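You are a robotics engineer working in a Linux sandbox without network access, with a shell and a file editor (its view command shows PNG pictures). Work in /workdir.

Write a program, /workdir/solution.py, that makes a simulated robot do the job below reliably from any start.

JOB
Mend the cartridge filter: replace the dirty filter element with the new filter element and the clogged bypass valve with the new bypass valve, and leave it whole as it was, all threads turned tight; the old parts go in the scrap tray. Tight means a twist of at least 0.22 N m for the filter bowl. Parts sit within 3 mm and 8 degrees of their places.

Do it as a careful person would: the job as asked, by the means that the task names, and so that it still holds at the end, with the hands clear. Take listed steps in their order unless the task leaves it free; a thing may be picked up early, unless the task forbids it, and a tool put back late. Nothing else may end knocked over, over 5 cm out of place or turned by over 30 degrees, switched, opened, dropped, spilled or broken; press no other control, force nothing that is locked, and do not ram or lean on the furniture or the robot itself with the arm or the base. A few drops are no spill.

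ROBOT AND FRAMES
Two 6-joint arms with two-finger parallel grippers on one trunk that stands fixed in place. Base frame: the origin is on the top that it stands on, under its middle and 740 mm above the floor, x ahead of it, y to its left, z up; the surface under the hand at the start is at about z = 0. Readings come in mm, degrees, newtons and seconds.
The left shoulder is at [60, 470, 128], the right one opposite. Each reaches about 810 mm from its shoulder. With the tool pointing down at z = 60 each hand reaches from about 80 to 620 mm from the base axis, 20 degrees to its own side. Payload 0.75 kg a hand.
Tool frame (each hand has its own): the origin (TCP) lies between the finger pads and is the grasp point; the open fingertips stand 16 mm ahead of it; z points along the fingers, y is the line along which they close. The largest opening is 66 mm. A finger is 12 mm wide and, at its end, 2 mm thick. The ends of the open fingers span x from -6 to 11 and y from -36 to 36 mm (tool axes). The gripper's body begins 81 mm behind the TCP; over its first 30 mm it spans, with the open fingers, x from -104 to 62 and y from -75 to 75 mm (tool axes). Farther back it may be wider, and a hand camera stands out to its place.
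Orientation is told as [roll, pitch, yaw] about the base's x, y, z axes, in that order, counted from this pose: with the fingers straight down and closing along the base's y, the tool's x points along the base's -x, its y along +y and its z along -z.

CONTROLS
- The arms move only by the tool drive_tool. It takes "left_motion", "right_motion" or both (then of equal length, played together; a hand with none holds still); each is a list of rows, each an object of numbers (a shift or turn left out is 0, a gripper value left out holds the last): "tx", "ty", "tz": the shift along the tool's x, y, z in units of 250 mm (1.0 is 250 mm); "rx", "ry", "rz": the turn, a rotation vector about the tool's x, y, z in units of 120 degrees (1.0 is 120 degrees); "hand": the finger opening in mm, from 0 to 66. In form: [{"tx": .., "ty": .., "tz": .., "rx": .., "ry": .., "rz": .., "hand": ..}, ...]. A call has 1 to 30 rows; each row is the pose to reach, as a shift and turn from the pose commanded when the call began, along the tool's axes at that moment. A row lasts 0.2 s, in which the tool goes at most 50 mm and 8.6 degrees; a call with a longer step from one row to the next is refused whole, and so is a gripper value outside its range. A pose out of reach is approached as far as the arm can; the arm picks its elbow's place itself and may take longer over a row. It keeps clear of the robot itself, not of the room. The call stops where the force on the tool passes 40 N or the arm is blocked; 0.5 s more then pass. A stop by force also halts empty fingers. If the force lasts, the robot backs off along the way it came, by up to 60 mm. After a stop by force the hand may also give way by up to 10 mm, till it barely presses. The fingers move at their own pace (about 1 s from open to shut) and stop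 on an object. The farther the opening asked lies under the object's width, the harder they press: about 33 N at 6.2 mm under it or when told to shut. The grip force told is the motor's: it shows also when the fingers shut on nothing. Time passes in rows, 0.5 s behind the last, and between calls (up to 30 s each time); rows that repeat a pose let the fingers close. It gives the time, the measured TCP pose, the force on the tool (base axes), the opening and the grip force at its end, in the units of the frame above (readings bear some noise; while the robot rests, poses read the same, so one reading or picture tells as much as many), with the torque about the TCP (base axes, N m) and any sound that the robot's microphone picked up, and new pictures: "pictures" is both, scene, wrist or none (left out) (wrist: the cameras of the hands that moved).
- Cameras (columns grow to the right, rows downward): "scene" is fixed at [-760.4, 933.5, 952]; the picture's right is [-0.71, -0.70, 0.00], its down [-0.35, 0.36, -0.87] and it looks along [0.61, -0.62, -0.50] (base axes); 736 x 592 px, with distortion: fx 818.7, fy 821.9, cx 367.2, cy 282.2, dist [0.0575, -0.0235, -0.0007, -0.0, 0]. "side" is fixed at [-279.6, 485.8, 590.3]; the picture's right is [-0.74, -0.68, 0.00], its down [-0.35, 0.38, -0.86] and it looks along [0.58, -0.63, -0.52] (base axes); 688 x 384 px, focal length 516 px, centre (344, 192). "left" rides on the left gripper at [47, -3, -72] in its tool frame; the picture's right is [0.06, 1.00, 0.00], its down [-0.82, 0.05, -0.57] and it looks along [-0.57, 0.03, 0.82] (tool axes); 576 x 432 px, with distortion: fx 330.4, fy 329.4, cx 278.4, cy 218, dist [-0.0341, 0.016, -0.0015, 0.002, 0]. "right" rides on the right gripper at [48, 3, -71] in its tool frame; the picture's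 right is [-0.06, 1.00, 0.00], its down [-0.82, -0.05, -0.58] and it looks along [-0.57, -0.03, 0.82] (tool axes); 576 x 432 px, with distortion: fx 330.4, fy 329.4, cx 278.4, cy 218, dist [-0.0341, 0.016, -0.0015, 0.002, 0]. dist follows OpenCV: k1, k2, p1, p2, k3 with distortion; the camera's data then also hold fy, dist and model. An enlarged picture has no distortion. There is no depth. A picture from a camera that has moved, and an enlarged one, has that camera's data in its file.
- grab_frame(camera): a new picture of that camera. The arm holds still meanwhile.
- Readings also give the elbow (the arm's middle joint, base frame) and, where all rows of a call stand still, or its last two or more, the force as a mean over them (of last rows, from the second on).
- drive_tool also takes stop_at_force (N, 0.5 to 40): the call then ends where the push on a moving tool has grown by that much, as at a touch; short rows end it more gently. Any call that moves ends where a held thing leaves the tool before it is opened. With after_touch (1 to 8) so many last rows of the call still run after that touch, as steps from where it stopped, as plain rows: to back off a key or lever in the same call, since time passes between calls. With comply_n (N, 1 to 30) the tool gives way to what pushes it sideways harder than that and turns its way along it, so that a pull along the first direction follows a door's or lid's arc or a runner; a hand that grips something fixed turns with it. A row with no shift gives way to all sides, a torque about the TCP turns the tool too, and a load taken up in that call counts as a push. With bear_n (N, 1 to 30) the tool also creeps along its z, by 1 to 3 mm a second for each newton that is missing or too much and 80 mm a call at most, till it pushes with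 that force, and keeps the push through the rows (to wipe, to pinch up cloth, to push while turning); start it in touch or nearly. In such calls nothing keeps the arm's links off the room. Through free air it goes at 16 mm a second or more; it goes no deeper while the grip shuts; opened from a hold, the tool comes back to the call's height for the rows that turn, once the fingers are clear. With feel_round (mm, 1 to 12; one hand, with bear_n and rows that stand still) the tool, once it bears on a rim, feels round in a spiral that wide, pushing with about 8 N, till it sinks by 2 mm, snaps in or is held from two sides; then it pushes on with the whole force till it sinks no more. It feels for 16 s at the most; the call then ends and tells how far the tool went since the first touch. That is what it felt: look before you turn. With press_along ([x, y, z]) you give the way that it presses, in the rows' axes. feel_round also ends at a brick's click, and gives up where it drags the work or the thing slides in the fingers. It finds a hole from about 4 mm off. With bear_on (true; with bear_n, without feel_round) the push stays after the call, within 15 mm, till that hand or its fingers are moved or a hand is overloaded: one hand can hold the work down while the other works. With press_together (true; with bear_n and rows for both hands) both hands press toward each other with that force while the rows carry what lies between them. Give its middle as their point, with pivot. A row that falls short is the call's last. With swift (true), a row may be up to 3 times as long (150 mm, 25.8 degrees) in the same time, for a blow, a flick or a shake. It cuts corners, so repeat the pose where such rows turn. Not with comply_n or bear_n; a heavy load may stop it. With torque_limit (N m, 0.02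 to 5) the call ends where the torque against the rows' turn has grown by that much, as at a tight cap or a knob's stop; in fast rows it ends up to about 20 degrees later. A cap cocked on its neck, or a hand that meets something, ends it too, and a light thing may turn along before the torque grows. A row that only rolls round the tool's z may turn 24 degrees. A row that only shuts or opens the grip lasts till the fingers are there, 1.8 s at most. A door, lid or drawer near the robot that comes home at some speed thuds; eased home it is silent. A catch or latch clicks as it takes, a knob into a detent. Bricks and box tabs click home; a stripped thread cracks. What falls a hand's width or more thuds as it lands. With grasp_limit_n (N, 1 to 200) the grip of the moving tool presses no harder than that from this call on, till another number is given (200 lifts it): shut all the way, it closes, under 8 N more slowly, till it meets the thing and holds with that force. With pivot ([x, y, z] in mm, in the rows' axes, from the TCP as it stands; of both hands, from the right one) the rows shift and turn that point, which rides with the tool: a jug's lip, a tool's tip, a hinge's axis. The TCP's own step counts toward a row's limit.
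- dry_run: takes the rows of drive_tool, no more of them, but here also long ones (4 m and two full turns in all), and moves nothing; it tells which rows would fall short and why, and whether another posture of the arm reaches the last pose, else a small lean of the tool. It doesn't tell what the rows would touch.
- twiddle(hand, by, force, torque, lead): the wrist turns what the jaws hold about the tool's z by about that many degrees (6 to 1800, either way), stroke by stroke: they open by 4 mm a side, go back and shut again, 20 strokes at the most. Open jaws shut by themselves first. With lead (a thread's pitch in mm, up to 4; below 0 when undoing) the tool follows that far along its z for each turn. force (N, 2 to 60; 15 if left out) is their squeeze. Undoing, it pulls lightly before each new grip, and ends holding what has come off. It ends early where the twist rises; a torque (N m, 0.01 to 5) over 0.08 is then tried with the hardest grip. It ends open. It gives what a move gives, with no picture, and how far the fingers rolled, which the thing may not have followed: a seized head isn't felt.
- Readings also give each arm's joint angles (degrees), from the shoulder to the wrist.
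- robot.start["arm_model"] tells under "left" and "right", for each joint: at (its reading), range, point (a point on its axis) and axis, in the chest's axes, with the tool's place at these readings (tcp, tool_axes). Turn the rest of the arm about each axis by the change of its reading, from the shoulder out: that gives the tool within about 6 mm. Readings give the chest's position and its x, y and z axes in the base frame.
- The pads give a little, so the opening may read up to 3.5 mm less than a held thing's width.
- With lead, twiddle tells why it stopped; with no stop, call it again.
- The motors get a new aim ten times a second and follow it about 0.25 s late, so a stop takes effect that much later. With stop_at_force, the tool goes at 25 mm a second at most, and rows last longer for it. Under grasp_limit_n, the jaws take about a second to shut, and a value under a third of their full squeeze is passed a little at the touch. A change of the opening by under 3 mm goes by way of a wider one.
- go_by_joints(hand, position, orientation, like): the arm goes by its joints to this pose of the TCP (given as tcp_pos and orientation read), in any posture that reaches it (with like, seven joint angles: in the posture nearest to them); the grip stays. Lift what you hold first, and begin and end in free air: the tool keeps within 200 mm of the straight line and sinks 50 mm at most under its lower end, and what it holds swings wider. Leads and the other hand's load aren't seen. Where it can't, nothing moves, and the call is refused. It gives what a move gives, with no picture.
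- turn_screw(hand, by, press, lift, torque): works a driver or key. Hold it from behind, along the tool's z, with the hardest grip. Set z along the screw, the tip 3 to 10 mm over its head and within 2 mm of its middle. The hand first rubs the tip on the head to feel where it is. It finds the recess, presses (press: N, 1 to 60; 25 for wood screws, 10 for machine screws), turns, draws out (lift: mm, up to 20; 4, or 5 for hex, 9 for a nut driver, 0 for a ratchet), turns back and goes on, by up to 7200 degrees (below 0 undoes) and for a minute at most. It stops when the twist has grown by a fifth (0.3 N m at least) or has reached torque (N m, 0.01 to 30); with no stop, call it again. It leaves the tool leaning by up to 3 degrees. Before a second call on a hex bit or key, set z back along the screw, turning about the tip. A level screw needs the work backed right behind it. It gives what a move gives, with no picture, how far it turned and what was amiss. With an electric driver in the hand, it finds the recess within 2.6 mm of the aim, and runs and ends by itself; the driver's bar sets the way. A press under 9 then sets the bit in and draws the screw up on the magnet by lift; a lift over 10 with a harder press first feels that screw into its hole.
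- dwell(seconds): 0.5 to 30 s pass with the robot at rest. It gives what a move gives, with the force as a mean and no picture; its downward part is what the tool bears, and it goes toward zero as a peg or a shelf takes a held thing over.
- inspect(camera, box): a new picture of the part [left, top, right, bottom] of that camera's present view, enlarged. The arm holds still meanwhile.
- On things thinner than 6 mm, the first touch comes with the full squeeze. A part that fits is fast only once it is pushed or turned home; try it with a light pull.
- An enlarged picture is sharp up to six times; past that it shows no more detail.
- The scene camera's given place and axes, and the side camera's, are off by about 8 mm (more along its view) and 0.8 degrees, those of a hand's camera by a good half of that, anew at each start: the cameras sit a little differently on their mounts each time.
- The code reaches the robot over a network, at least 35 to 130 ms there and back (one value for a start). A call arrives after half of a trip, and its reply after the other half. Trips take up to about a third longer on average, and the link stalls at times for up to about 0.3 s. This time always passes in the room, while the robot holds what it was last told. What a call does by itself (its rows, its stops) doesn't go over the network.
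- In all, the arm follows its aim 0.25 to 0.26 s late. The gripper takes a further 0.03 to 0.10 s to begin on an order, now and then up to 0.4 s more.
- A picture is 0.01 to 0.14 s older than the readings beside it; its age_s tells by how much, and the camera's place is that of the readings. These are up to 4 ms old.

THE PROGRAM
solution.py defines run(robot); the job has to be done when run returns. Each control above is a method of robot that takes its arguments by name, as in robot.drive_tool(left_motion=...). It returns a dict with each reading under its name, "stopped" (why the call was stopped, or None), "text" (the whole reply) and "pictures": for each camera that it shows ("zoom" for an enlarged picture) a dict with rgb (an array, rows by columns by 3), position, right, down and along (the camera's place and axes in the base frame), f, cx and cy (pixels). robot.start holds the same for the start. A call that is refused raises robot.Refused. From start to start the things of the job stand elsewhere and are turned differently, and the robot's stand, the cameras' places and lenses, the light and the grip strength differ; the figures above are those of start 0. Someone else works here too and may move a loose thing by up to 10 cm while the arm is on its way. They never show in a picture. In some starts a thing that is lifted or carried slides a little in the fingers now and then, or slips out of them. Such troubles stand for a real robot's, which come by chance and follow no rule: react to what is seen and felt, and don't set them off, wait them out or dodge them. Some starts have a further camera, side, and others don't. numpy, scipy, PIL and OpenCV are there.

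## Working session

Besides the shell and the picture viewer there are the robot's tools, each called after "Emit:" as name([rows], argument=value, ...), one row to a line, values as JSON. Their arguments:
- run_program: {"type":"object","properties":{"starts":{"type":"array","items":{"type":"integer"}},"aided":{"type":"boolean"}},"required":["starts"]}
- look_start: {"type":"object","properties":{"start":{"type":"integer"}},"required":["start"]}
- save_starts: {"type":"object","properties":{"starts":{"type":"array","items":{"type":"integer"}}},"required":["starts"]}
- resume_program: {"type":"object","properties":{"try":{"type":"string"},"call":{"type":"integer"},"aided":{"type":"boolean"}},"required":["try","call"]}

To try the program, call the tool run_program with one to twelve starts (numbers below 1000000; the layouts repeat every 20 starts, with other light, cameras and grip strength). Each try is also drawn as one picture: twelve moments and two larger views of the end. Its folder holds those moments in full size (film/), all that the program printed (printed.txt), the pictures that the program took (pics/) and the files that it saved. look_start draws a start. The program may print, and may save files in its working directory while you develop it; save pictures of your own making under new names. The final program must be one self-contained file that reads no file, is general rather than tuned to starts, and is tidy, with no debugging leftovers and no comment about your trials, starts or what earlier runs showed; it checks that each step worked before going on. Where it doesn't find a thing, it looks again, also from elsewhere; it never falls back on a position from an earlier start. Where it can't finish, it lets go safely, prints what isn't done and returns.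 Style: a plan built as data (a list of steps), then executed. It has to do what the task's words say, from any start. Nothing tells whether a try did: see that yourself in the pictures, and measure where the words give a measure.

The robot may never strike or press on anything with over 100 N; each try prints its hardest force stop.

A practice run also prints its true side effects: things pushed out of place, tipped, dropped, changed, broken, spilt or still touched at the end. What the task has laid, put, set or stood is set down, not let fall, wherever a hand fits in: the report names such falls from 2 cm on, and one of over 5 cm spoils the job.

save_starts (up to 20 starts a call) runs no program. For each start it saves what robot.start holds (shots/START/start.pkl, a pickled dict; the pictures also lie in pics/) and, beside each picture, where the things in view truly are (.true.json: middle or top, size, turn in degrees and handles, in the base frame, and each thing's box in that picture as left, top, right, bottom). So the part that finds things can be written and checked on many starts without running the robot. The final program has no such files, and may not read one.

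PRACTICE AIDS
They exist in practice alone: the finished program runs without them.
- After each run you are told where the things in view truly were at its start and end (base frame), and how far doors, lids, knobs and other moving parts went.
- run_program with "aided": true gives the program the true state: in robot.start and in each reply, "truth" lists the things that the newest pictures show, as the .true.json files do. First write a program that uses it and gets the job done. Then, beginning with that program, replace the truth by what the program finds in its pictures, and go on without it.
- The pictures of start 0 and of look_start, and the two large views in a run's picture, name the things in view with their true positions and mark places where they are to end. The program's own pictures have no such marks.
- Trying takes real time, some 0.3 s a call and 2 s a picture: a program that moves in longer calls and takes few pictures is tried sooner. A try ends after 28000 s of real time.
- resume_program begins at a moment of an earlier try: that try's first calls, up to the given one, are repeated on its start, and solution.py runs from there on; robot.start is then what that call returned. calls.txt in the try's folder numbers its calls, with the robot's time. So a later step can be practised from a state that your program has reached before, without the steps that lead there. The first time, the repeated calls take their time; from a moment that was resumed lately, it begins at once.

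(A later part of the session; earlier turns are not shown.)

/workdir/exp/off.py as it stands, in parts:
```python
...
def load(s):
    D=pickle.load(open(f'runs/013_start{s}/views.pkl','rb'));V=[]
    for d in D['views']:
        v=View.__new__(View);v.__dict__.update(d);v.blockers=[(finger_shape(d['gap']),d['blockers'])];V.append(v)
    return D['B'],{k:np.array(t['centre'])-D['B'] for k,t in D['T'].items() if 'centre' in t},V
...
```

View /workdir/runs/023_start136/film.png

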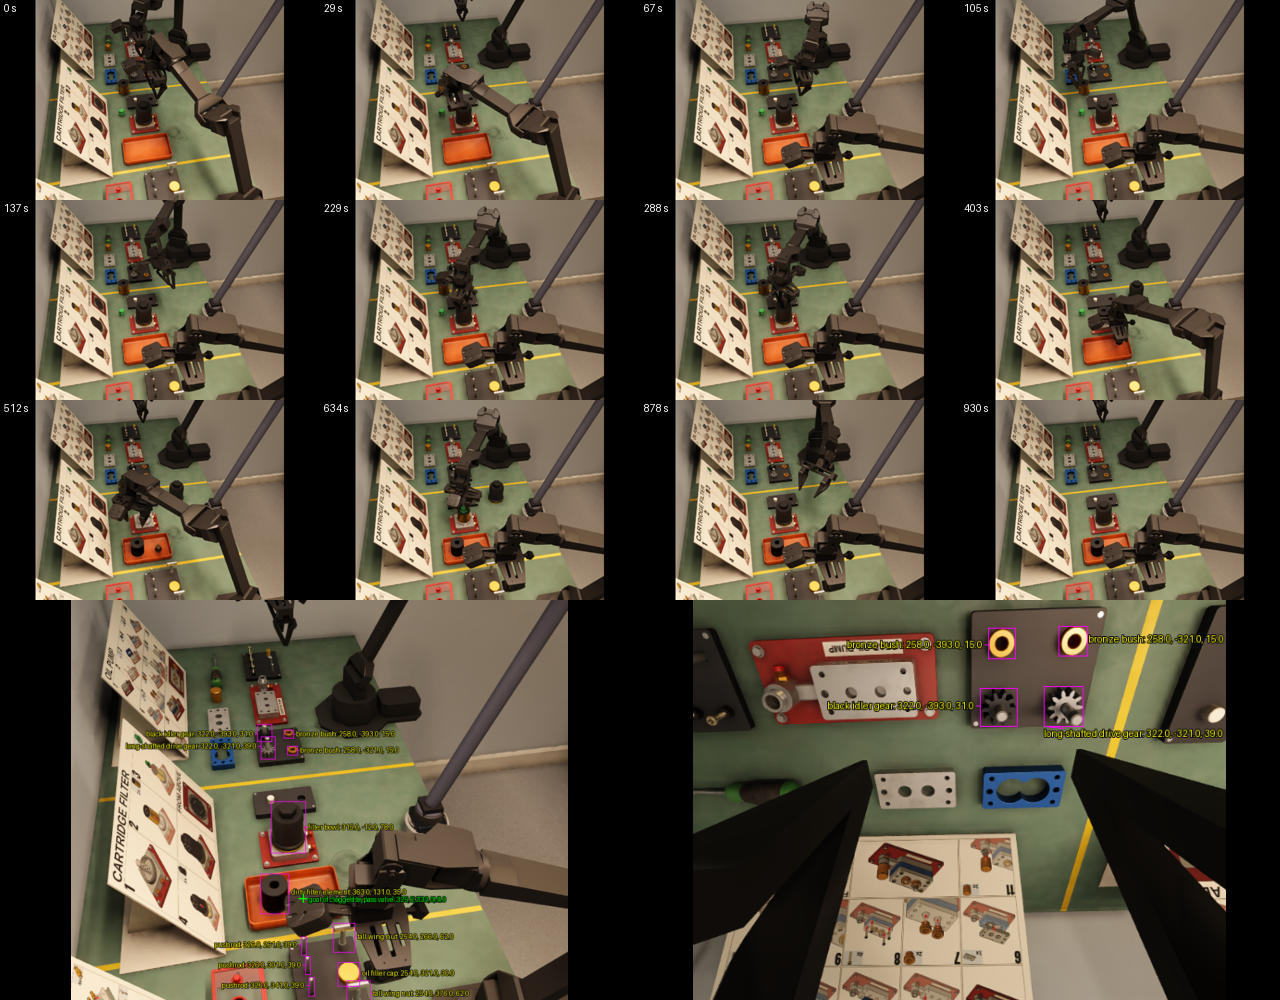

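```bash
cd /workdir && python3 - <<'E'
import pickle
for s in (136,137):
  L=pickle.load(open(f'runs/023_start{s}/log.pkl','rb'))
  print(s,[t['name'] if isinstance(t,dict) else t for t in L[0][2]['truth']])
  last=None
  for i,(n,k,r) in enumerate(L):
    for t in r.get('truth',[]) or []:
        if 'new bypass' in t['name']:
            v=(str({k:v for k,v in t.items() if k not in('box','boxes')}))
            if v!=last: print(i,n,v[:200]); last=v
            li=i
  print('last seen',li)
E
```

```text
136 ['new filter element', 'new bypass valve', 'filter bowl', 'scrap tray', 'scrap tray', 'long-shafted drive gear', 'tall wing nut', 'bronze bush', 'pushrod', 'black idler gear', 'pushrod', 'bronze bush', 'cartridge filter leaflet', 'gear housing', 'oil filler cap', 'pushrod']
0 start {'name': 'new bypass valve', 'centre': [408.0, -85.0, 15.0], 'size': [30.0, 30.0, 30.0], 'yaw': 60.0, 'tilt': 0, 'foot_top_z': [0.0, 30.0]}
264 drive_tool {'name': 'new bypass valve', 'centre': [408.0, -84.0, 15.0], 'size': [30.0, 30.0, 30.0], 'yaw': 60.0, 'tilt': 0, 'foot_top_z': [0.0, 30.0]}
265 drive_tool {'name': 'new bypass valve', 'centre': [407.0, -85.0, 37.0], 'size': [30.0, 30.0, 30.0], 'yaw': 60.0, 'tilt': 1, 'foot_top_z': [22.0, 52.0]}
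266 drive_tool {'name': 'new bypass valve', 'centre': [407.0, -86.0, 112.0], 'size': [30.0, 30.0, 30.0], 'yaw': 60.0, 'tilt': 1, 'foot_top_z': [96.0, 127.0]}
267 drive_tool {'name': 'new bypass valve', 'centre': [315.0, -13.0, 123.0], 'size': [30.0, 30.0, 30.0], 'yaw': -33.0, 'tilt': 0, 'foot_top_z': [108.0, 138.0]}
269 drive_tool {'name': 'new bypass valve', 'centre': [314.0, -11.0, 108.0], 'size': [30.0, 30.0, 30.0], 'yaw': -34.0, 'tilt': 1, 'foot_top_z': [93.0, 124.0]}
270 drive_tool {'name': 'new bypass valve', 'centre': [314.0, -14.0, 105.0], 'size': [30.0, 30.0, 30.0], 'yaw': -34.0, 'tilt': 1, 'foot_top_z': [90.0, 120.0]}
271 drive_tool {'name': 'new bypass valve', 'centre': [316.0, -10.0, 109.0], 'size': [30.0, 30.0, 30.0], 'yaw': -34.0, 'tilt': 1, 'foot_top_z': [94.0, 125.0]}
272 drive_tool {'name': 'new bypass valve', 'centre': [314.0, -12.0, 106.0], 'size': [30.0, 30.0, 30.0], 'yaw': -34.0, 'tilt': 1, 'foot_top_z': [91.0, 121.0]}
273 drive_tool {'name': 'new bypass valve', 'centre': [314.0, -13.0, 107.0], 'size': [30.0, 30.0, 30.0], 'yaw': -34.0, 'tilt': 1, 'foot_top_z': [92.0, 123.0]}
274 drive_tool {'name': 'new bypass valve', 'centre': [315.0, -11.0, 100.0], 'size': [30.0, 30.0, 30.0], 'yaw': -33.0, 'tilt': 1, 'foot_top_z': [85.0, 116.0]}
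275 drive_tool {'name': 'new bypass valve', 'centre': [315.0, -11.0, 92.0], 'size': [30.0, 30.0, 30.0], 'yaw': -34.0, 'tilt': 0, 'foot_top_z': [77.0, 107.0]}
277 drive_tool {'name': 'new bypass valve', 'centre': [315.0, -12.0, 92.0], 'size': [30.0, 30.0, 30.0], 'yaw': -34.0, 'tilt': 0, 'foot_top_z': [77.0, 107.0]}
last seen 426
137 ['new filter element', 'new bypass valve', 'filter bowl', 'scrap tray', 'long-shafted drive gear', 'bronze bush', 'black idler gear', 'scrap tray', 'tall wing nut', 'bronze bush', 'gear housing', 'pushrod', 'pushrod', 'oil filler cap', 'pushrod', 'pump cover']
0 start {'name': 'new bypass valve', 'centre': [152.0, -112.0, 15.0], 'size': [30.0, 30.0, 30.0], 'yaw': -50.0, 'tilt': 0, 'foot_top_z': [0.0, 30.0]}
253 drive_tool {'name': 'new bypass valve', 'centre': [153.0, -112.0, 15.0], 'size': [30.0, 30.0, 30.0], 'yaw': -49.0, 'tilt': 0, 'foot_top_z': [0.0, 30.0]}
254 drive_tool {'name': 'new bypass valve', 'centre': [152.0, -112.0, 43.0], 'size': [30.0, 30.0, 30.0], 'yaw': -49.0, 'tilt': 0, 'foot_top_z': [28.0, 58.0]}
255 drive_tool {'name': 'new bypass valve', 'centre': [151.0, -112.0, 102.0], 'size': [30.0, 30.0, 30.0], 'yaw': -49.0, 'tilt': 0, 'foot_top_z': [87.0, 117.0]}
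256 drive_tool {'name': 'new bypass valve', 'centre': [317.0, -13.0, 122.0], 'size': [30.0, 30.0, 30.0], 'yaw': -67.0, 'tilt': 1, 'foot_top_z': [107.0, 138.0]}
258 drive_tool {'name': 'new bypass valve', 'centre': [315.0, -13.0, 106.0], 'size': [30.0, 30.0, 30.0], 'yaw': -67.0, 'tilt': 0, 'foot_top_z': [91.0, 121.0]}
259 drive_tool {'name': 'new bypass valve', 'centre': [315.0, -13.0, 98.0], 'size': [30.0, 30.0, 30.0], 'yaw': -67.0, 'tilt': 0, 'foot_top_z': [83.0, 113.0]}
260 drive_tool {'name': 'new bypass valve', 'centre': [315.0, -12.0, 92.0], 'size': [30.0, 30.0, 30.0], 'yaw': -67.0, 'tilt': 0, 'foot_top_z': [77.0, 107.0]}
261 drive_tool {'name': 'new bypass valve', 'centre': [315.0, -13.0, 92.0], 'size': [30.0, 30.0, 30.0], 'yaw': -67.0, 'tilt': 0, 'foot_top_z': [77.0, 107.0]}
last seen 413
```

```bash
cd /workdir && cat src/70_work.py src/80_job.py
```

```text
# ---------------------------------------------------------------------------
# Where parts go
# ---------------------------------------------------------------------------

@dataclass
class Seat:
    """A place on the filter's axis, where a part goes in and out straight."""
    level: float
    stations: tuple  # heights above the place at which the part is lined up
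    captive: float  # below this height the part can't fall off
    steepest_grip: float

    def placements(self, work, thing, obstacles):
        return [(0, shift(Z * self.level))]

    def holds(self, work, thing):
        miss = thing.middle - thing.shape.middle - Z * self.level
        return length(miss[:2]) < 3 and -9 < miss[2] < 3 and thing.tilt < 6 * DEG


@dataclass
class Surface:
    """Anywhere on the floor of the named thing or, without a name, on the bench."""
    level: float
    name: str = None
    steepest_grip = 180

    def placements(self, work, thing, obstacles, lying=False):
        shape = thing.shape
        dislike = np.linalg.norm(GROUND, axis=2) / 150
        if self.name:
            dislike = -np.linalg.norm(GROUND - work.things[self.name].middle, axis=2) / 40
        for other in work.things.values():
            if other.shape.round and other.pose is not None and other is not thing:
                dislike += 3 * np.exp(-(np.linalg.norm((GROUND - other.middle)[..., :2], axis=2) / 110) ** 2)
        attitudes = [a for a in shape.attitudes(45) if a[0] in shape.lying] if lying else [(0, 0)]
        spots = obstacles.spots(self.level, shape.radius if lying else shape.corners[:, 0].max(), dislike)
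        return [(cost, shape.resting(place, *attitude)) for cost, place in itertools.islice(spots, 6 if lying else 12)
                for attitude in attitudes]

    def holds(self, work, thing):
        if not self.name:
            return (thing.middle - thing.shape.middle)[2] < 20 and thing.tilt < 12 * DEG
        container = work.things[self.name]
        corners = carry(inverse(container.pose) @ thing.pose, thing.shape.corners)
        inside = np.all(abs(corners[:, :2]) < container.shape.corners[:, :2].max(0))
        return inside and corners[:, 2].min() < self.level + 4


SEATS = {ELEMENT: Seat(BLOCK_TOP, (52,), 14, 30), VALVE: Seat(77, (15,), 5, 30),
         BOWL: Seat(BLOCK_TOP + THREAD_LENGTH, (82, 59, 9), 12, 0)}
IN_FILTER = "its seat"
IN_TRAY = Surface(4, SCRAP_TRAY)
ON_BENCH = Surface(0)


# ---------------------------------------------------------------------------
# Handling the parts
# ---------------------------------------------------------------------------

BACKED_OFF = shift(-55 * Z)
GUARDED = {"stop_at_force": 25}


class Mechanic(Workplace):
    def grasps(self, shape, frame, obstacles, steepest=180):
        """For each (arm, grip) that can take or leave a part at this pose: the least cost, and the hand's pose."""
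        heading = np.arctan2(frame[1, 2], frame[0, 2])
        level = pose(spin(Z * heading) @ spin(Y * tilt_of(frame)), carry(frame, shape.middle))
        flips = [pose(spin(Y * np.pi * k)) for k in range(1 + shape.reversible)]
        turns = np.arange(0, 360, 30 if abs(frame[2, 2]) > 0.99 else 15) * DEG
        sides = [level @ flip @ pose(spin(Z * turn), -shape.middle) for flip in flips for turn in turns]
        result = {}
        for grip, side in itertools.product([grip for grip in shape.grips if abs(grip.lean) <= steepest], sides):
            tool, points = side @ grip.pose, hand_points(grip.opening)
            slant = angle_between(tool[:3, 2], -Z)
            arms = [arm for arm in self.arms if slant < 65 * DEG and arm.reaches(tool)
                    and arm.reaches(tool @ BACKED_OFF) and arm.reaches(shift(50 * Z) @ tool)]
            if not arms:
                continue
            room = np.min([obstacles.room(tool @ shift(-back * Z), points) for back in (0, 25, 55)], 0)
            for arm in arms if room.min() > 0 else ():
                q = arm.model.joints(tool)
                cost = ((slant / (30 * DEG)) ** 2 + 1.5 / room.min() + 8 / room[points[:, 2] < -20].min()
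                        + (30 * DEG / q[2]) ** 2 + 0.1 * abs(q[5]) + self.chance.uniform(0, 0.1))
                if cost < result.get((arm, grip), (np.inf,))[0]:
                    result[arm, grip] = cost, tool
        return result

    def next_leg(self, thing, goal):
        """The first leg of the cheapest way to the goal, with stops on the bench to change hand or grip.

        Gives the arm, the grip, the hand's poses at both ends, and the goal or stop at which the leg ends.
        """
        shape, obstacles = thing.shape, self.obstacles(thing)
        starts = {(self.arm, self.load.grip): (0, None)} if self.load else self.grasps(shape, thing.pose, obstacles)
        onward = {}

        def offer(grasps, extra, where):
            for key, (cost, tool) in grasps.items():
                if cost + extra < onward.get(key, (np.inf,))[0]:
                    onward[key] = cost + extra, tool, where

        def cheapest(grasps):
            return min(((cost + onward[key][0], key) for key, (cost, _) in grasps.items() if key in onward),
                       key=lambda choice: choice[0], default=(np.inf, None))
        at_goal = self.obstacles(thing, self.things[FILTER_HEAD]) if isinstance(goal, Seat) else obstacles
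        for cost, frame in goal.placements(self, thing, at_goal):
            offer(self.grasps(shape, frame, at_goal, goal.steepest_grip), cost, goal)
        for lying, good_enough in ((False, 12), (True, 30)):
            if starts and cheapest(starts)[0] > good_enough:
                stops = [(cost, self.grasps(shape, frame, obstacles))
                         for cost, frame in ON_BENCH.placements(self, thing, obstacles, lying)]
                for cost, grasps in stops * 2:
                    offer(grasps, cheapest(grasps)[0] + cost + 6, ON_BENCH)
        key = cheapest(starts)[1]
        if key is None:
            raise Trouble(f"no hand can take the {thing.name} from where it is to where it has to go")
        return (*key, starts[key][1], *onward[key][1:])

    def pinch(self, thing, grip):
        """Shut the fingers on a part; on the bowl's hexagon, turn until they lie on two flats."""
        arm = self.arm
        arm.grip(0)
        if thing.shape is BOWL and grip.lean == 0:
            turn = 30 * DEG - np.arccos(min(1.0, (arm.gap + 0.9) / 40))
            for angle in (turn, -2 * turn):
                if 35.5 < arm.gap < 41:
                    arm.grip(grip.opening)
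                    arm.roll(angle)
                    arm.grip(0)
        if not -4 < arm.gap - grip.width < 4.5:
            raise Trouble(f"the fingers missed the {thing.name}")

    def let_go(self, opening):
        self.load = None
        self.arm.grip(opening)
        self.arm.move(self.arm.tool @ BACKED_OFF, stride=10, touching=True)

    def note_load(self, thing, grip, tool):
        """Note that the hand took a part at this pose; shutting has centred it between the fingers."""
        hold = inverse(grip.pose)
        miss = carry(inverse(tool), thing.middle) - carry(hold, thing.shape.middle)
        self.load = Load(thing, grip, shift(miss * (1, 0, 1)) @ hold, tool)

    def draw_out(self):
        """Lift a load that isn't free yet: straight off the filter if it sits there, else off the ground."""
        arm, load = self.arm, self.load
        if not load or load.resting is None:
            return
        shape = load.thing.shape
        on_filter = length(carry(load.resting @ load.hold, shape.middle)[:2]) < 15
        for rise in SEATS[shape].stations[::-1] if on_filter else (25,):
            higher = arm.raised(load.resting, rise + 3, load.hold[:3, 3])
            if higher is None:
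                raise Trouble(f"the {arm.side} arm can't lift the {load.thing.name}")
            if higher[2, 3] > arm.tool[2, 3]:
                arm.go(higher, stride=8, touching=True)
        load.resting = None

    def pick(self, thing, views, arm, grip, tool):
        self.travel(arm, tool @ BACKED_OFF)
        view, others, before = self.snap(), self.bodies(thing), thing.pose
        score, frame = refine(thing, [*views, view], before, others)
        seen = likeness(thing, view, frame, others)
        if seen is not None and seen < 0.4:
            raise Trouble(f"the {thing.name} has moved")
        thing.pose = self.settled(thing, [*views, view], frame, before)
        tool = thing.pose @ inverse(before) @ tool
        arm.go(tool @ shift(-33 * Z), stride=15, hand=grip.opening)
        arm.settle(tool @ shift(-33 * Z), across=1.2, height=2)
        try:
            arm.go(tool, stride=5, touching=True, **GUARDED)
            arm.settle(tool)
            self.pinch(thing, grip)
        except Trouble:
            self.let_go(max(grip.opening, min(OPEN, arm.gap + 10)))
            raise
        self.note_load(thing, grip, arm.tool)

    def check_hold(self):
        """See that the load is still there, and how it has slid in the fingers."""
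        load, view = self.load, self.snap()
        thing = load.thing
        if self.has_lost_load():
            raise Trouble(f"the {thing.name} slipped out of the fingers")
        load.hold = seen_hold(thing.shape, view, self.arm.tool, load.hold, self.bodies(thing))

    def has_lost_load(self):
        return self.arm.gap < self.load.grip.width - 6

    def check_spot(self, thing, frame):
        """Look whether the place on the bench that is meant for a part is still free."""
        middle, radius = carry(frame, thing.shape.middle) * (1, 1, 0), thing.shape.corners[:, 0].max() + 5
        view = self.look_at(middle, 60)
        probes = middle + lattice((radius, 3), (radius, 3), (0, 1))
        probes = probes[(np.linalg.norm(probes - middle, axis=1) < radius) & view.sees(probes, self.bodies(), 4)]
        if np.sum(~view.shows("bench", "yellow")[view.pixels_of(probes)]) > 40:
            self.bench.doubt(middle, radius)
            raise Trouble(f"something lies where the {thing.name} was to stand")

    def hover(self, frame, height):
        """Carry the load to above a pose. Gives the hand's pose that would put it there."""
        arm, load = self.arm, self.load
        above = arm.raised(frame @ inverse(load.hold), height, load.hold[:3, 3])
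        if above is None:
            raise Trouble(f"the {arm.side} arm can't reach there with the {load.thing.name}")
        self.travel(arm, above)
        self.check_hold()
        return frame @ inverse(load.hold)

    def set_down(self, frame, where):
        arm, load = self.arm, self.load
        tool = self.hover(frame, 45)
        if where.name:
            container = self.things[where.name]
            fit = fit_edges([arm.view], container.shape.solids, container.pose, spread(2, 1), self.bodies(container))
            if fit.count > 40 and fit.matched < 0.35:
                raise Trouble(f"the {where.name} has moved")
        load.resting = tool
        arm.go(shift(9 * Z) @ tool, stride=5, touching=True, **GUARDED)
        arm.move(shift(-3.5 * Z) @ tool, stride=3, touching=True, **GUARDED)
        if arm.tool[2, 3] > tool[2, 3] + 14:
            raise Trouble(f"something is in the way under the {load.thing.name}")
        load.thing.pose = shift((arm.tool[:3, 3] - tool[:3, 3]) * (1, 1, 0)) @ frame
        self.let_go(load.grip.opening)

    def insert(self, frame, seat):
        """Lower the load into its seat, and feel round for the opening where it catches."""
        arm, load = self.arm, self.load
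        tool = load.resting = self.hover(frame, seat.stations[0] + 12)
        for rise in seat.stations:
            station = arm.raised(tool, rise, load.hold[:3, 3], most=12)
            if station is None:
                raise Trouble(f"the {load.thing.name} has turned too far in the fingers")
            arm.go(station, stride=5, touching=True, **GUARDED)
            arm.settle(station, height=2)
        for rise in [r for r in (seat.stations[-1] - 10, seat.stations[-1] - 18, 8) if 2 < r < rise - 9] + [-3]:
            arm.move(shift(rise * Z) @ tool, stride=3, touching=True, **GUARDED)
            if arm.tool[2, 3] - tool[2, 3] > max(rise, 0) + 3.5:
                down = (arm.tool[:3, :3].T @ -Z).round(4).tolist()
                arm.drive([arm.aim] * 3, bear_n=6, feel_round=7, press_along=down)
                if arm.tool[2, 3] - tool[2, 3] < seat.captive:
                    break
                if arm.tool[2, 3] - tool[2, 3] > rise + 5:
                    raise Trouble(f"the {load.thing.name} doesn't go into its seat")
        load.thing.pose = frame
        self.let_go(load.grip.opening)

    def bring(self, name, goal):
        """Take a part to its goal, and see that it is there."""
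        thing = self.things[name]
        goal = SEATS[thing.shape] if goal is IN_FILTER else goal
        for _ in range(6):
            self.draw_out()
            if goal is IN_TRAY:
                self.locate(self.things[goal.name])
            if not self.load:
                views = self.locate(thing)
                if goal.holds(self, thing):
                    return
            arm, grip, start, end, where = self.next_leg(thing, goal)
            frame = end @ inverse(grip.pose)
            if where is ON_BENCH:
                self.check_spot(thing, frame)
            if not self.load:
                self.pick(thing, views, arm, grip, start)
                self.draw_out()
            (self.insert if isinstance(where, Seat) else self.set_down)(frame, where)
        raise Trouble(f"the {name} doesn't stay where it is put")

    def reach_hexagon(self):
        """Look at the bowl on the filter, and bring the handier arm over it. Gives its height on the thread."""
        bowl = self.things[FILTER_BOWL]
        self.locate(bowl)
        grasps = self.grasps(BOWL, shift(Z * bowl.pose[2, 3]), self.obstacles(bowl), steepest=0)
        if not grasps or not SEATS[BOWL].holds(self, bowl):
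            raise Trouble("the filter bowl isn't on its thread within reach")
        (arm, _), (_, tool) = min(grasps.items(), key=lambda item: item[1][0])
        self.travel(arm, tool @ BACKED_OFF)
        self.snap()
        return bowl.pose[2, 3] - BLOCK_TOP

    def on_hexagon(self, rise):
        """The hand's pose, as it is rolled now, on the bowl at this height on the thread."""
        return pose(plumb(self.arm.tool)[:3, :3], Z * (BLOCK_TOP + rise + HEXAGON.pose[2, 3]))

    def take_hexagon(self, rise, roll):
        """Let the bowl go, roll the wrist to about this angle by whole flats, and take hold again."""
        arm = self.arm
        arm.grip(HEXAGON.opening)
        arm.go(self.on_hexagon(rise + 5), stride=5, **GUARDED)
        arm.roll(np.round((roll - arm.q[5]) / (60 * DEG)) * 60 * DEG)
        arm.settle(self.on_hexagon(rise), across=1)
        self.pinch(self.things[FILTER_BOWL], HEXAGON)

    def stroke(self, way, rise, **options):
        """Turn the bowl through the wrist's range, in (1) or out (-1). Gives its new height, and why it stopped."""
        arm, on_thread = self.arm, np.clip(rise, 0, THREAD_LENGTH)
        self.take_hexagon(on_thread, -way * 120 * DEG)
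        arm.move(self.on_hexagon(on_thread - way), touching=True)
        before = arm.q[5]
        stopped = arm.roll(way * 155 * DEG - before, **options)
        return rise - (arm.q[5] - before) / (2 * np.pi) * THREAD_PITCH, stopped

    def unscrew(self):
        """Undo the bowl until a light pull lifts it. Ends holding it."""
        bowl, head = self.things[FILTER_BOWL], self.things[FILTER_HEAD]
        if head.shape is FILTER:
            head.shape, bowl.pose = HEAD, shift(Z * BLOCK_TOP)
            for name in (OLD_ELEMENT, OLD_VALVE):
                self.things[name].pose = shift(Z * SEATS[self.things[name].shape].level)
        rise, arm = self.reach_hexagon(), self.arm
        for _ in range(9):
            rise, _ = self.stroke(-1, rise)
            if rise > THREAD_LENGTH + 0.4:
                self.take_hexagon(THREAD_LENGTH, 0)
                tool = arm.tool
                arm.move(shift(12 * Z) @ tool, stride=3, touching=True, stop_at_force=20)
                if arm.tool[2, 3] > tool[2, 3] + 4.5:
                    bowl.pose = shift(Z * SEATS[BOWL].level)
                    return self.note_load(bowl, HEXAGON, tool)
                arm.move(tool, stride=3, touching=True)
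        raise Trouble("the filter bowl doesn't come off its thread")

    def tighten(self):
        """Screw the bowl down until the twist is well over the least asked, and see that it has closed."""
        bowl = self.things[FILTER_BOWL]
        rise, arm, drags = self.reach_hexagon(), self.arm, []

        def twist():
            return arm.read("moment")[2] - np.median(drags or [0.05])
        for _ in range(8):
            rise, stopped = self.stroke(1, rise, step=8 * DEG, torque_limit=0.15)
            if twist() > 0.15 or (stopped and rise < 1):
                break
            drags.append(arm.read("moment")[2])
        self.take_hexagon(max(rise, 0), 0)
        for _ in range(24):
            arm.roll(2.5 * DEG, step=1.3 * DEG)
            reached = twist()
            if reached > TIGHT:
                break
        self.let_go(HEXAGON.opening)
        bowl.pose = shift(Z * BLOCK_TOP)
        _, bowl.pose = refine(bowl, self.locate(bowl), bowl.pose, self.bodies(bowl))
        if reached < TIGHT or length(bowl.pose[:3, 3] - Z * BLOCK_TOP) > 2.5:
            raise Trouble("the filter bowl isn't screwed down tight")

    def recover(self):
        """After trouble: note a load that is gone, and open a hand that has none."""
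        arm, load = self.arm, self.load
        if load and self.has_lost_load():
            thing = load.thing
            below = carry(arm.tool @ load.hold, thing.shape.middle) * (1, 1, 0)
            seated = length(below) < 8
            level = SEATS[thing.shape].level if seated else heights_of(self.bodies(thing))[cells_of(below)]
            thing.pose, self.load = thing.shape.resting(below + Z * level), None
        elif not load and arm.read("grip_force") > 5 and arm.gap > 5:
            self.let_go(min(OPEN, arm.gap + 15))

    def stand_clear(self):
        """Set down what is still held, and take the hand away."""
        if self.load:
            self.draw_out()
            _, grip, _, end, _ = self.next_leg(self.load.thing, ON_BENCH)
            self.set_down(end @ inverse(grip.pose), ON_BENCH)
        self.travel(self.arm, self.arm.rest)


# ---------------------------------------------------------------------------
# The job
# ---------------------------------------------------------------------------

PLAN = [
    ("find the filter", Mechanic.find_filter),
    ("find the scrap tray and the new parts", Mechanic.survey, (SCRAP_TRAY, NEW_ELEMENT, NEW_VALVE), (PARTS_RACK,)),
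    ("have the new bypass valve stand upright", Mechanic.bring, NEW_VALVE, ON_BENCH),
    ("have the new filter element stand upright", Mechanic.bring, NEW_ELEMENT, ON_BENCH),
    ("unscrew the filter bowl", Mechanic.unscrew),
    ("stand the filter bowl on the bench", Mechanic.bring, FILTER_BOWL, ON_BENCH),
    ("put the clogged bypass valve in the scrap tray", Mechanic.bring, OLD_VALVE, IN_TRAY),
    ("put the dirty filter element in the scrap tray", Mechanic.bring, OLD_ELEMENT, IN_TRAY),
    ("fit the new filter element", Mechanic.bring, NEW_ELEMENT, IN_FILTER),
    ("fit the new bypass valve", Mechanic.bring, NEW_VALVE, IN_FILTER),
    ("put the filter bowl back", Mechanic.bring, FILTER_BOWL, IN_FILTER),
    ("screw the filter bowl tight", Mechanic.tighten),
    ("see that the clogged bypass valve is still in the tray", Mechanic.bring, OLD_VALVE, IN_TRAY),
    ("see that the dirty filter element is still in the tray", Mechanic.bring, OLD_ELEMENT, IN_TRAY),
]
ATTEMPTS = 6


def attempt(mechanic, action, *arguments):
    """Do one step, trying again after trouble. Gives the last trouble, or None if it worked."""
    last = None
    for _ in range(ATTEMPTS):
        try:
            mechanic.recover()
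            action(mechanic, *arguments)
            return None
        except Trouble as trouble:
            last = trouble
    return last


def run(robot):
    mechanic = Mechanic(robot)
    for number, (_, *step) in enumerate(PLAN):
        trouble = attempt(mechanic, *step)
        if trouble:
            print(f"Stopped: {trouble}. Not done: {'; '.join(words for words, *_ in PLAN[number:])}.")
            break
    trouble = attempt(mechanic, Mechanic.stand_clear)
    if trouble:
        print(f"The hands are not clear: {trouble}.")
```

```bash
cd /workdir && cat src/10_geometry.py src/20_shapes.py
```

```text
import copy
import itertools
from dataclasses import dataclass
from functools import cached_property, lru_cache
from typing import NamedTuple

import cv2
import numpy as np
from scipy.ndimage import gaussian_filter1d
from scipy.spatial.transform import Rotation

# ---------------------------------------------------------------------------
# Geometry. Lengths are in mm, angles in radians, poses are 4 x 4 matrices.
# ---------------------------------------------------------------------------

DEG = np.pi / 180
X, Y, Z = np.eye(3)


def unit(v):
    return v / np.maximum(np.linalg.norm(v, axis=-1, keepdims=True), 1e-12)


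def length(v):
    return float(np.linalg.norm(v))


def pose(turn=np.eye(3), place=(0, 0, 0)):
    result = np.eye(4)
    result[:3, :3], result[:3, 3] = turn, place
    return result


def shift(place):
    return pose(place=place)


def spin(vector):
    """The rotation matrix of a rotation vector."""
    return cv2.Rodrigues(np.asarray(vector, float))[0]


def spin_of(turn):
    return Rotation.from_matrix(turn).as_rotvec()


def nudge(six):
    return pose(spin(six[3:]), six[:3])


def inverse(frame):
    return pose(frame[:3, :3].T, -frame[:3, :3].T @ frame[:3, 3])


def offset(start, end):
    """Shift and rotation vector from one pose to another, in the axes of the first."""
    step = inverse(start) @ end
    return np.r_[step[:3, 3], spin_of(step[:3, :3])]


def carry(frame, points):
    return np.asarray(points) @ frame[:3, :3].T + frame[:3, 3]


def angle_between(a, b):
    return float(np.arctan2(length(np.cross(a, b)), np.dot(a, b)))


def swing(a, b):
    """The shortest rotation that takes direction a to direction b."""
    axis = np.cross(a, b)
    if length(axis) < 1e-9:
        axis = np.cross(a, X if abs(a[0]) < 0.9 else Y)
    return spin(unit(axis) * angle_between(a, b))


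def tilt_of(frame):
    return angle_between(frame[:3, 2], Z)


def plumb(frame, about=np.zeros(3)):
    """The pose turned about one of its points until its z axis is vertical."""
    upright = swing(frame[:3, 2], Z * np.sign(frame[2, 2])) @ frame[:3, :3]
    return pose(upright, carry(frame, about)) @ shift(-about)


def turned_about(place, vectors):
    """Poses that turn about a place by each of the rotation vectors."""
    frames = np.tile(np.eye(4), (len(vectors), 1, 1))
    frames[:, :3, :3] = Rotation.from_rotvec(vectors).as_matrix()
    return shift(place) @ frames @ shift(-place)


def lattice(*spans):
    """All combinations of values from -span to span, for (span, step) pairs."""
    axes = [np.arange(-round(span / step), round(span / step) + 1) * step for span, step in spans]
    return np.stack(np.meshgrid(*axes, indexing="ij"), -1).reshape(-1, len(spans))


def slopes(function, at, step=1e-5):
    """Value and Jacobian of a vector function."""
    value = function(at)
    return value, np.array([(function(at + step * e) - value) / step for e in np.eye(len(at))]).T


class Solid:
    """A convex body between two rings of corners.

    `lines` names the edges that show in pictures: o outline, s its sides only, t top rim, b bottom rim.
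    A hollow one has those edges but hides and blocks nothing.
    """

    def __init__(self, low, high, lines="", hollow=False):
        low, high = np.array(low, float), np.array(high, float)
        self.corners, self.lines, self.hollow = np.vstack([low, high]), lines, hollow
        self.middle = self.corners.mean(0)
        self.radius = np.linalg.norm(self.corners - self.middle, axis=1).max()
        low_next, high_next = np.roll(low, -1, 0), np.roll(high, -1, 0)
        self.normals = np.vstack([unit(np.cross(high_next - low, high - low_next)), -Z, Z])
        self.limits = (self.corners @ self.normals.T).max(0)
        self.segments = np.stack([np.vstack([low, high, low]), np.vstack([low_next, high_next, high])], 1)

    def showing(self, eye):
        facing = self.normals @ eye > self.limits
        side, bottom, top = facing[:-2], facing[-2], facing[-1]
        outline = "o" in self.lines
        return np.r_[(side | bottom) if "b" in self.lines else (side != bottom) & outline,
                     (side | top) if "t" in self.lines else (side != top) & outline,
                     (side != np.roll(side, 1)) & (outline or "s" in self.lines)]

    def hides(self, points, eye, margin):
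        sight = unit(points - eye)
        near = np.linalg.norm(np.cross(sight, self.middle - eye), axis=1) < self.radius + 2 * abs(margin)
        room = self.limits + margin - points[near] @ self.normals.T
        rate = (eye - points[near]) @ self.normals.T + 1e-12
        enter = np.where(rate < 0, room / rate, 0).max(1, initial=0)
        leave = np.where(rate > 0, room / rate, 1).min(1, initial=1)
        near[near] = enter < leave
        return near

    def roof(self, frame, places):
        """The height of its upper side over each place (x, y); 0 beside it."""
        normals = self.normals @ frame[:3, :3].T + 1e-9
        heights = (self.limits + normals @ frame[:3, 3] - places @ normals[:, :2].T) / normals[:, 2]
        top, bottom = heights[..., normals[:, 2] > 0].min(-1), heights[..., normals[:, 2] < 0].max(-1)
        return np.where(top > bottom, top, 0)


def drum(radius, z0, z1, lines="", at=(0, 0), top_radius=None, sides=36, hollow=False):
    turn = np.arange(sides) * 2 * np.pi / sides

    def ring(r, z):
        return np.c_[at[0] + r * np.cos(turn), at[1] + r * np.sin(turn), np.full(sides, z)]
    return Solid(ring(radius, z0), ring(top_radius or radius, z1), lines, hollow)


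def slab(half_x, half_y, corner, z0, z1, lines="", at=(0, 0), draft=0.0, hollow=False):
    turn = np.concatenate([(k + np.linspace(0, 1, 4)) * np.pi / 2 for k in range(4)])
    centres = np.repeat([(1, 1), (-1, 1), (-1, -1), (1, -1)], 4, 0) * (half_x - corner, half_y - corner)

    def ring(r, z):
        return np.c_[at + centres + r * np.c_[np.cos(turn), np.sin(turn)], np.full(16, z)]
    return Solid(ring(corner - draft, z0), ring(corner, z1), lines, hollow)


def hidden(points, eye, bodies, margin):
    """Which points the bodies, given as (solids, pose), hide from the eye."""
    result = np.zeros(len(points), bool)
    for solids, frame in bodies:
        back = inverse(frame)
        local, local_eye = carry(back, points), carry(back, eye)
        for solid in solids:
            if not solid.hollow:
                result |= solid.hides(local, local_eye, margin)
    return result


def edge_samples(solids, eye, spacing):
    """Points and directions on those edges of a shape that an eye in its frame sees, at even angles apart."""
    ends = np.concatenate([s.segments[s.showing(eye)] for s in solids])
    size = np.linalg.norm(unit(ends[:, 1] - eye) - unit(ends[:, 0] - eye), axis=1)
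    total = np.cumsum(size)
    marks = np.arange(spacing / 2, total[-1], spacing)
    which = np.searchsorted(total, marks)
    run = ends[which, 1] - ends[which, 0]
    points = ends[which, 1] - run * ((total[which] - marks) / size[which])[:, None]
    keep = ~hidden(points, eye, [(solids, np.eye(4))], -0.15)
    return points[keep], unit(run[keep])


# ---------------------------------------------------------------------------
# Shapes
# ---------------------------------------------------------------------------

OPEN = 66.0
PINCH = np.array([1.0, 0.0, 9.0])  # the point between the pads that takes hold, in the tool frame
POINTING_DOWN = np.diag([-1.0, 1.0, -1.0])
CORNERS = list(itertools.product((1, -1), (1, -1)))


def finger_wedges(gap, depth, lines=""):
    """Both fingers in the tool frame, from their tips back over the given depth."""
    def ring(back, side):
        x0, x1 = -1.66 - 0.316 * back, 8.33 + 0.218 * back
        y0, y1 = gap / 2 + 0.077 * back, gap / 2 + 1.64 + 0.375 * back
        return [(x, side * y, 15.74 - back) for x, y in ((x0, y0), (x1, y0), (x1, y1), (x0, y1))][::side]
    return [Solid(ring(depth, side), ring(0, side), lines) for side in (1, -1)]


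@lru_cache(maxsize=None)
def finger_shape(gap):
    knuckles = [slab(24, 19, 4, -81, -34, at=(1, side * (gap / 2 + 21))) for side in (1, -1)]
    return finger_wedges(gap, 40, "o") + finger_wedges(gap, 75) + knuckles


@lru_cache(maxsize=None)
def hand_points(gap):
    """Points all over the hand, in the tool frame."""
    fingers = [wedge.corners[:4] for depth in range(1, 60, 4) for wedge in finger_wedges(gap, depth)]
    knuckles = [lattice((24, 12), (19, 19), (23, 23)) + (1, side * (gap / 2 + 21), -57) for side in (1, -1)]
    camera = lattice((13, 13), (16, 16), (13, 13)) + (50, 0, -80)
    rail = lattice((33, 11), (75, 15), (18, 18)) + (0, 0, -99)
    box = lattice((39, 13), (28, 14), (34, 34)) + (-66, 0, -130)
    wrist = lattice((46, 23), (46, 23), (50, 25)) + (0, 0, -190)
    return np.vstack([*fingers, *knuckles, camera, rail, box, wrist])


class Grip(NamedTuple):
    """A way to hold a part."""
    lean: float  # degrees between the fingers and its axis
    height: float  # of the pinch on its axis
    width: float
    endwise: bool = False  # the fingertips lie on its ends instead of its sides

    @property
    def pose(self):
        """The hand's pose in the part's frame."""
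        twist = pose(spin(Z * 90 * DEG), -4 * Z) if self.endwise else np.eye(4)
        return pose(spin(Y * self.lean * DEG) @ POINTING_DOWN, Z * self.height) @ twist @ shift(-PINCH)

    @property
    def opening(self):
        return min(OPEN, 1.55 * self.width)


class Shape:
    """Solids about a z axis that rises from the foot, with the tilts at which they rest and the ways to hold them."""

    def __init__(self, solids, rests=(0,), grips=(), reversible=False):
        self.solids, self.rests, self.reversible = solids, rests, reversible
        self.grips = sorted({Grip(sign * lean, *rest) for lean, *rest in grips for sign in (1, -1)})
        self.round, self.lying = bool(grips), [tilt for tilt in rests if tilt % 180]
        self.corners = np.vstack([solid.corners for solid in solids])
        self.middle = Z * self.corners[:, 2].max() / 2
        self.radius = np.linalg.norm(self.corners - self.middle, axis=1).max()

    def resting(self, place, tilt=0, heading=0):
        """Its pose with the middle over a place and the lowest point on it; angles in degrees."""
        frame = pose(spin(Z * heading * DEG) @ spin(Y * tilt * DEG)) @ shift(-self.middle)
        return shift(place - Z * carry(frame, self.corners)[:, 2].min()) @ frame

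    def attitudes(self, step, propped=False):
        """The tilts and headings at which it may rest on a flat surface, or else propped against something."""
        tilts = {*self.rests, np.mean(self.lying or [0])}
        if propped and self.round:
            tilts |= {*range(15, 90 if self.reversible else 180, 15)}
        spans = {tilt: 360 if tilt % 180 else 1 if self.round else 180 for tilt in sorted(tilts)}
        return [(tilt, heading) for tilt, span in spans.items() for heading in np.arange(0, span, step) - 90
                if not (self.reversible and tilt == 90 and heading >= 90)]


BLOCK_TOP = 26.0
THREAD_PITCH, THREAD_LENGTH = 2.5, 7.5
TIGHT = 0.38  # N m; the job asks for 0.22
HEXAGON = Grip(0, 97.5, 36)
HEAD_BASE = [slab(62, 52, 6, 0, 6, "o"), slab(41.1, 41.1, 7, 6, BLOCK_TOP, "t"),
             *[drum(6.3, 6, 7, "t", at=(53.1 * a, 43.1 * b), sides=20) for a, b in CORNERS],
             *[drum(4.4, 7, 11, at=(53.1 * a, 43.1 * b), sides=8) for a, b in CORNERS],
             *[slab(9, 7, 1, 9, 23, at=(50 * a, 20 * b)) for a, b in CORNERS]]


def bowl_solids(z):
    return [drum(38, z, z + 14, "o"), drum(34.3, z + 14, z + 80, "s"),
            drum(34.3, z + 80, z + 87, "t", top_radius=31.2), drum(19.5, z + 87, z + 104, sides=12)]


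HEAD = Shape([*HEAD_BASE, drum(33.4, BLOCK_TOP, 38), drum(9, 38, 72)])
FILTER = Shape(HEAD_BASE + bowl_solids(BLOCK_TOP))
RACK = Shape([slab(72.3, 38.2, 4, 0, 16, "o"), *[drum(8.6, 16, 30, at=(32.3 * a, 0), sides=12) for a in (1, -1)]])
TRAY = Shape([slab(94.6, 57.1, 10, 0, 29.5, "ot", draft=3, hollow=True), slab(91, 53.5, 7, 0, 4),
              *[slab(2.5, 51, 1, 0, 29.4, at=(92 * a, 0)) for a in (1, -1)],
              *[slab(89, 2.5, 1, 0, 29.4, at=(0, 54.5 * a)) for a in (1, -1)]])
BOWL = Shape(bowl_solids(0), (0, 93), [HEXAGON, (30, 98, 36), (45, 98.5, 36), (60, 100, 36), (75, 100, 36)])
ELEMENT = Shape([drum(26.7, 0, 62, "stb"), drum(9.6, 0, 62, "tb", hollow=True)], (0, 90),
                [(lean, 31 + 12 * np.cos(lean * DEG), 54) for lean in (0, 15, 30, 45, 60, 75, 90)], reversible=True)
VALVE = Shape([drum(8.2, 0, 11, "sb", top_radius=9.2), drum(15, 11, 14, "o"),
               drum(11, 14, 29.8, "st", top_radius=10.8)], (0, 61, 104, 180),
              [*[(lean, 24.5, 22) for lean in (0, 15, 30, 45, 60, 75, 90)],
               *[(lean, 3.5, 18) for lean in (105, 120, 135, 150, 180)], (90, 15, 30, True)])

FILTER_HEAD, FILTER_BOWL, SCRAP_TRAY, PARTS_RACK = "filter head", "filter bowl", "scrap tray", "parts rack"
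OLD_ELEMENT, OLD_VALVE = "dirty filter element", "clogged bypass valve"
NEW_ELEMENT, NEW_VALVE = "new filter element", "new bypass valve"
THINGS = {  # the shape, the colours that give it away, and its other colours
    FILTER_HEAD: (FILTER, ["red"], ["pale", "grey", "dark"]),
    FILTER_BOWL: (BOWL, ["grey", "black"], ["dark", "tan", "pale", "amber"]),
    SCRAP_TRAY: (TRAY, ["orange"], []),
    PARTS_RACK: (RACK, ["grey", "black"], ["dark"]),
    OLD_ELEMENT: (ELEMENT, ["grey", "black"], ["dark", "tan", "pale", "brown"]),
    OLD_VALVE: (VALVE, ["brown", "tan", "black"], ["dark", "grey", "pale"]),
    NEW_ELEMENT: (ELEMENT, ["amber"], ["dark", "grey", "pale", "tan"]),
    NEW_VALVE: (VALVE, ["green"], []),
}
```

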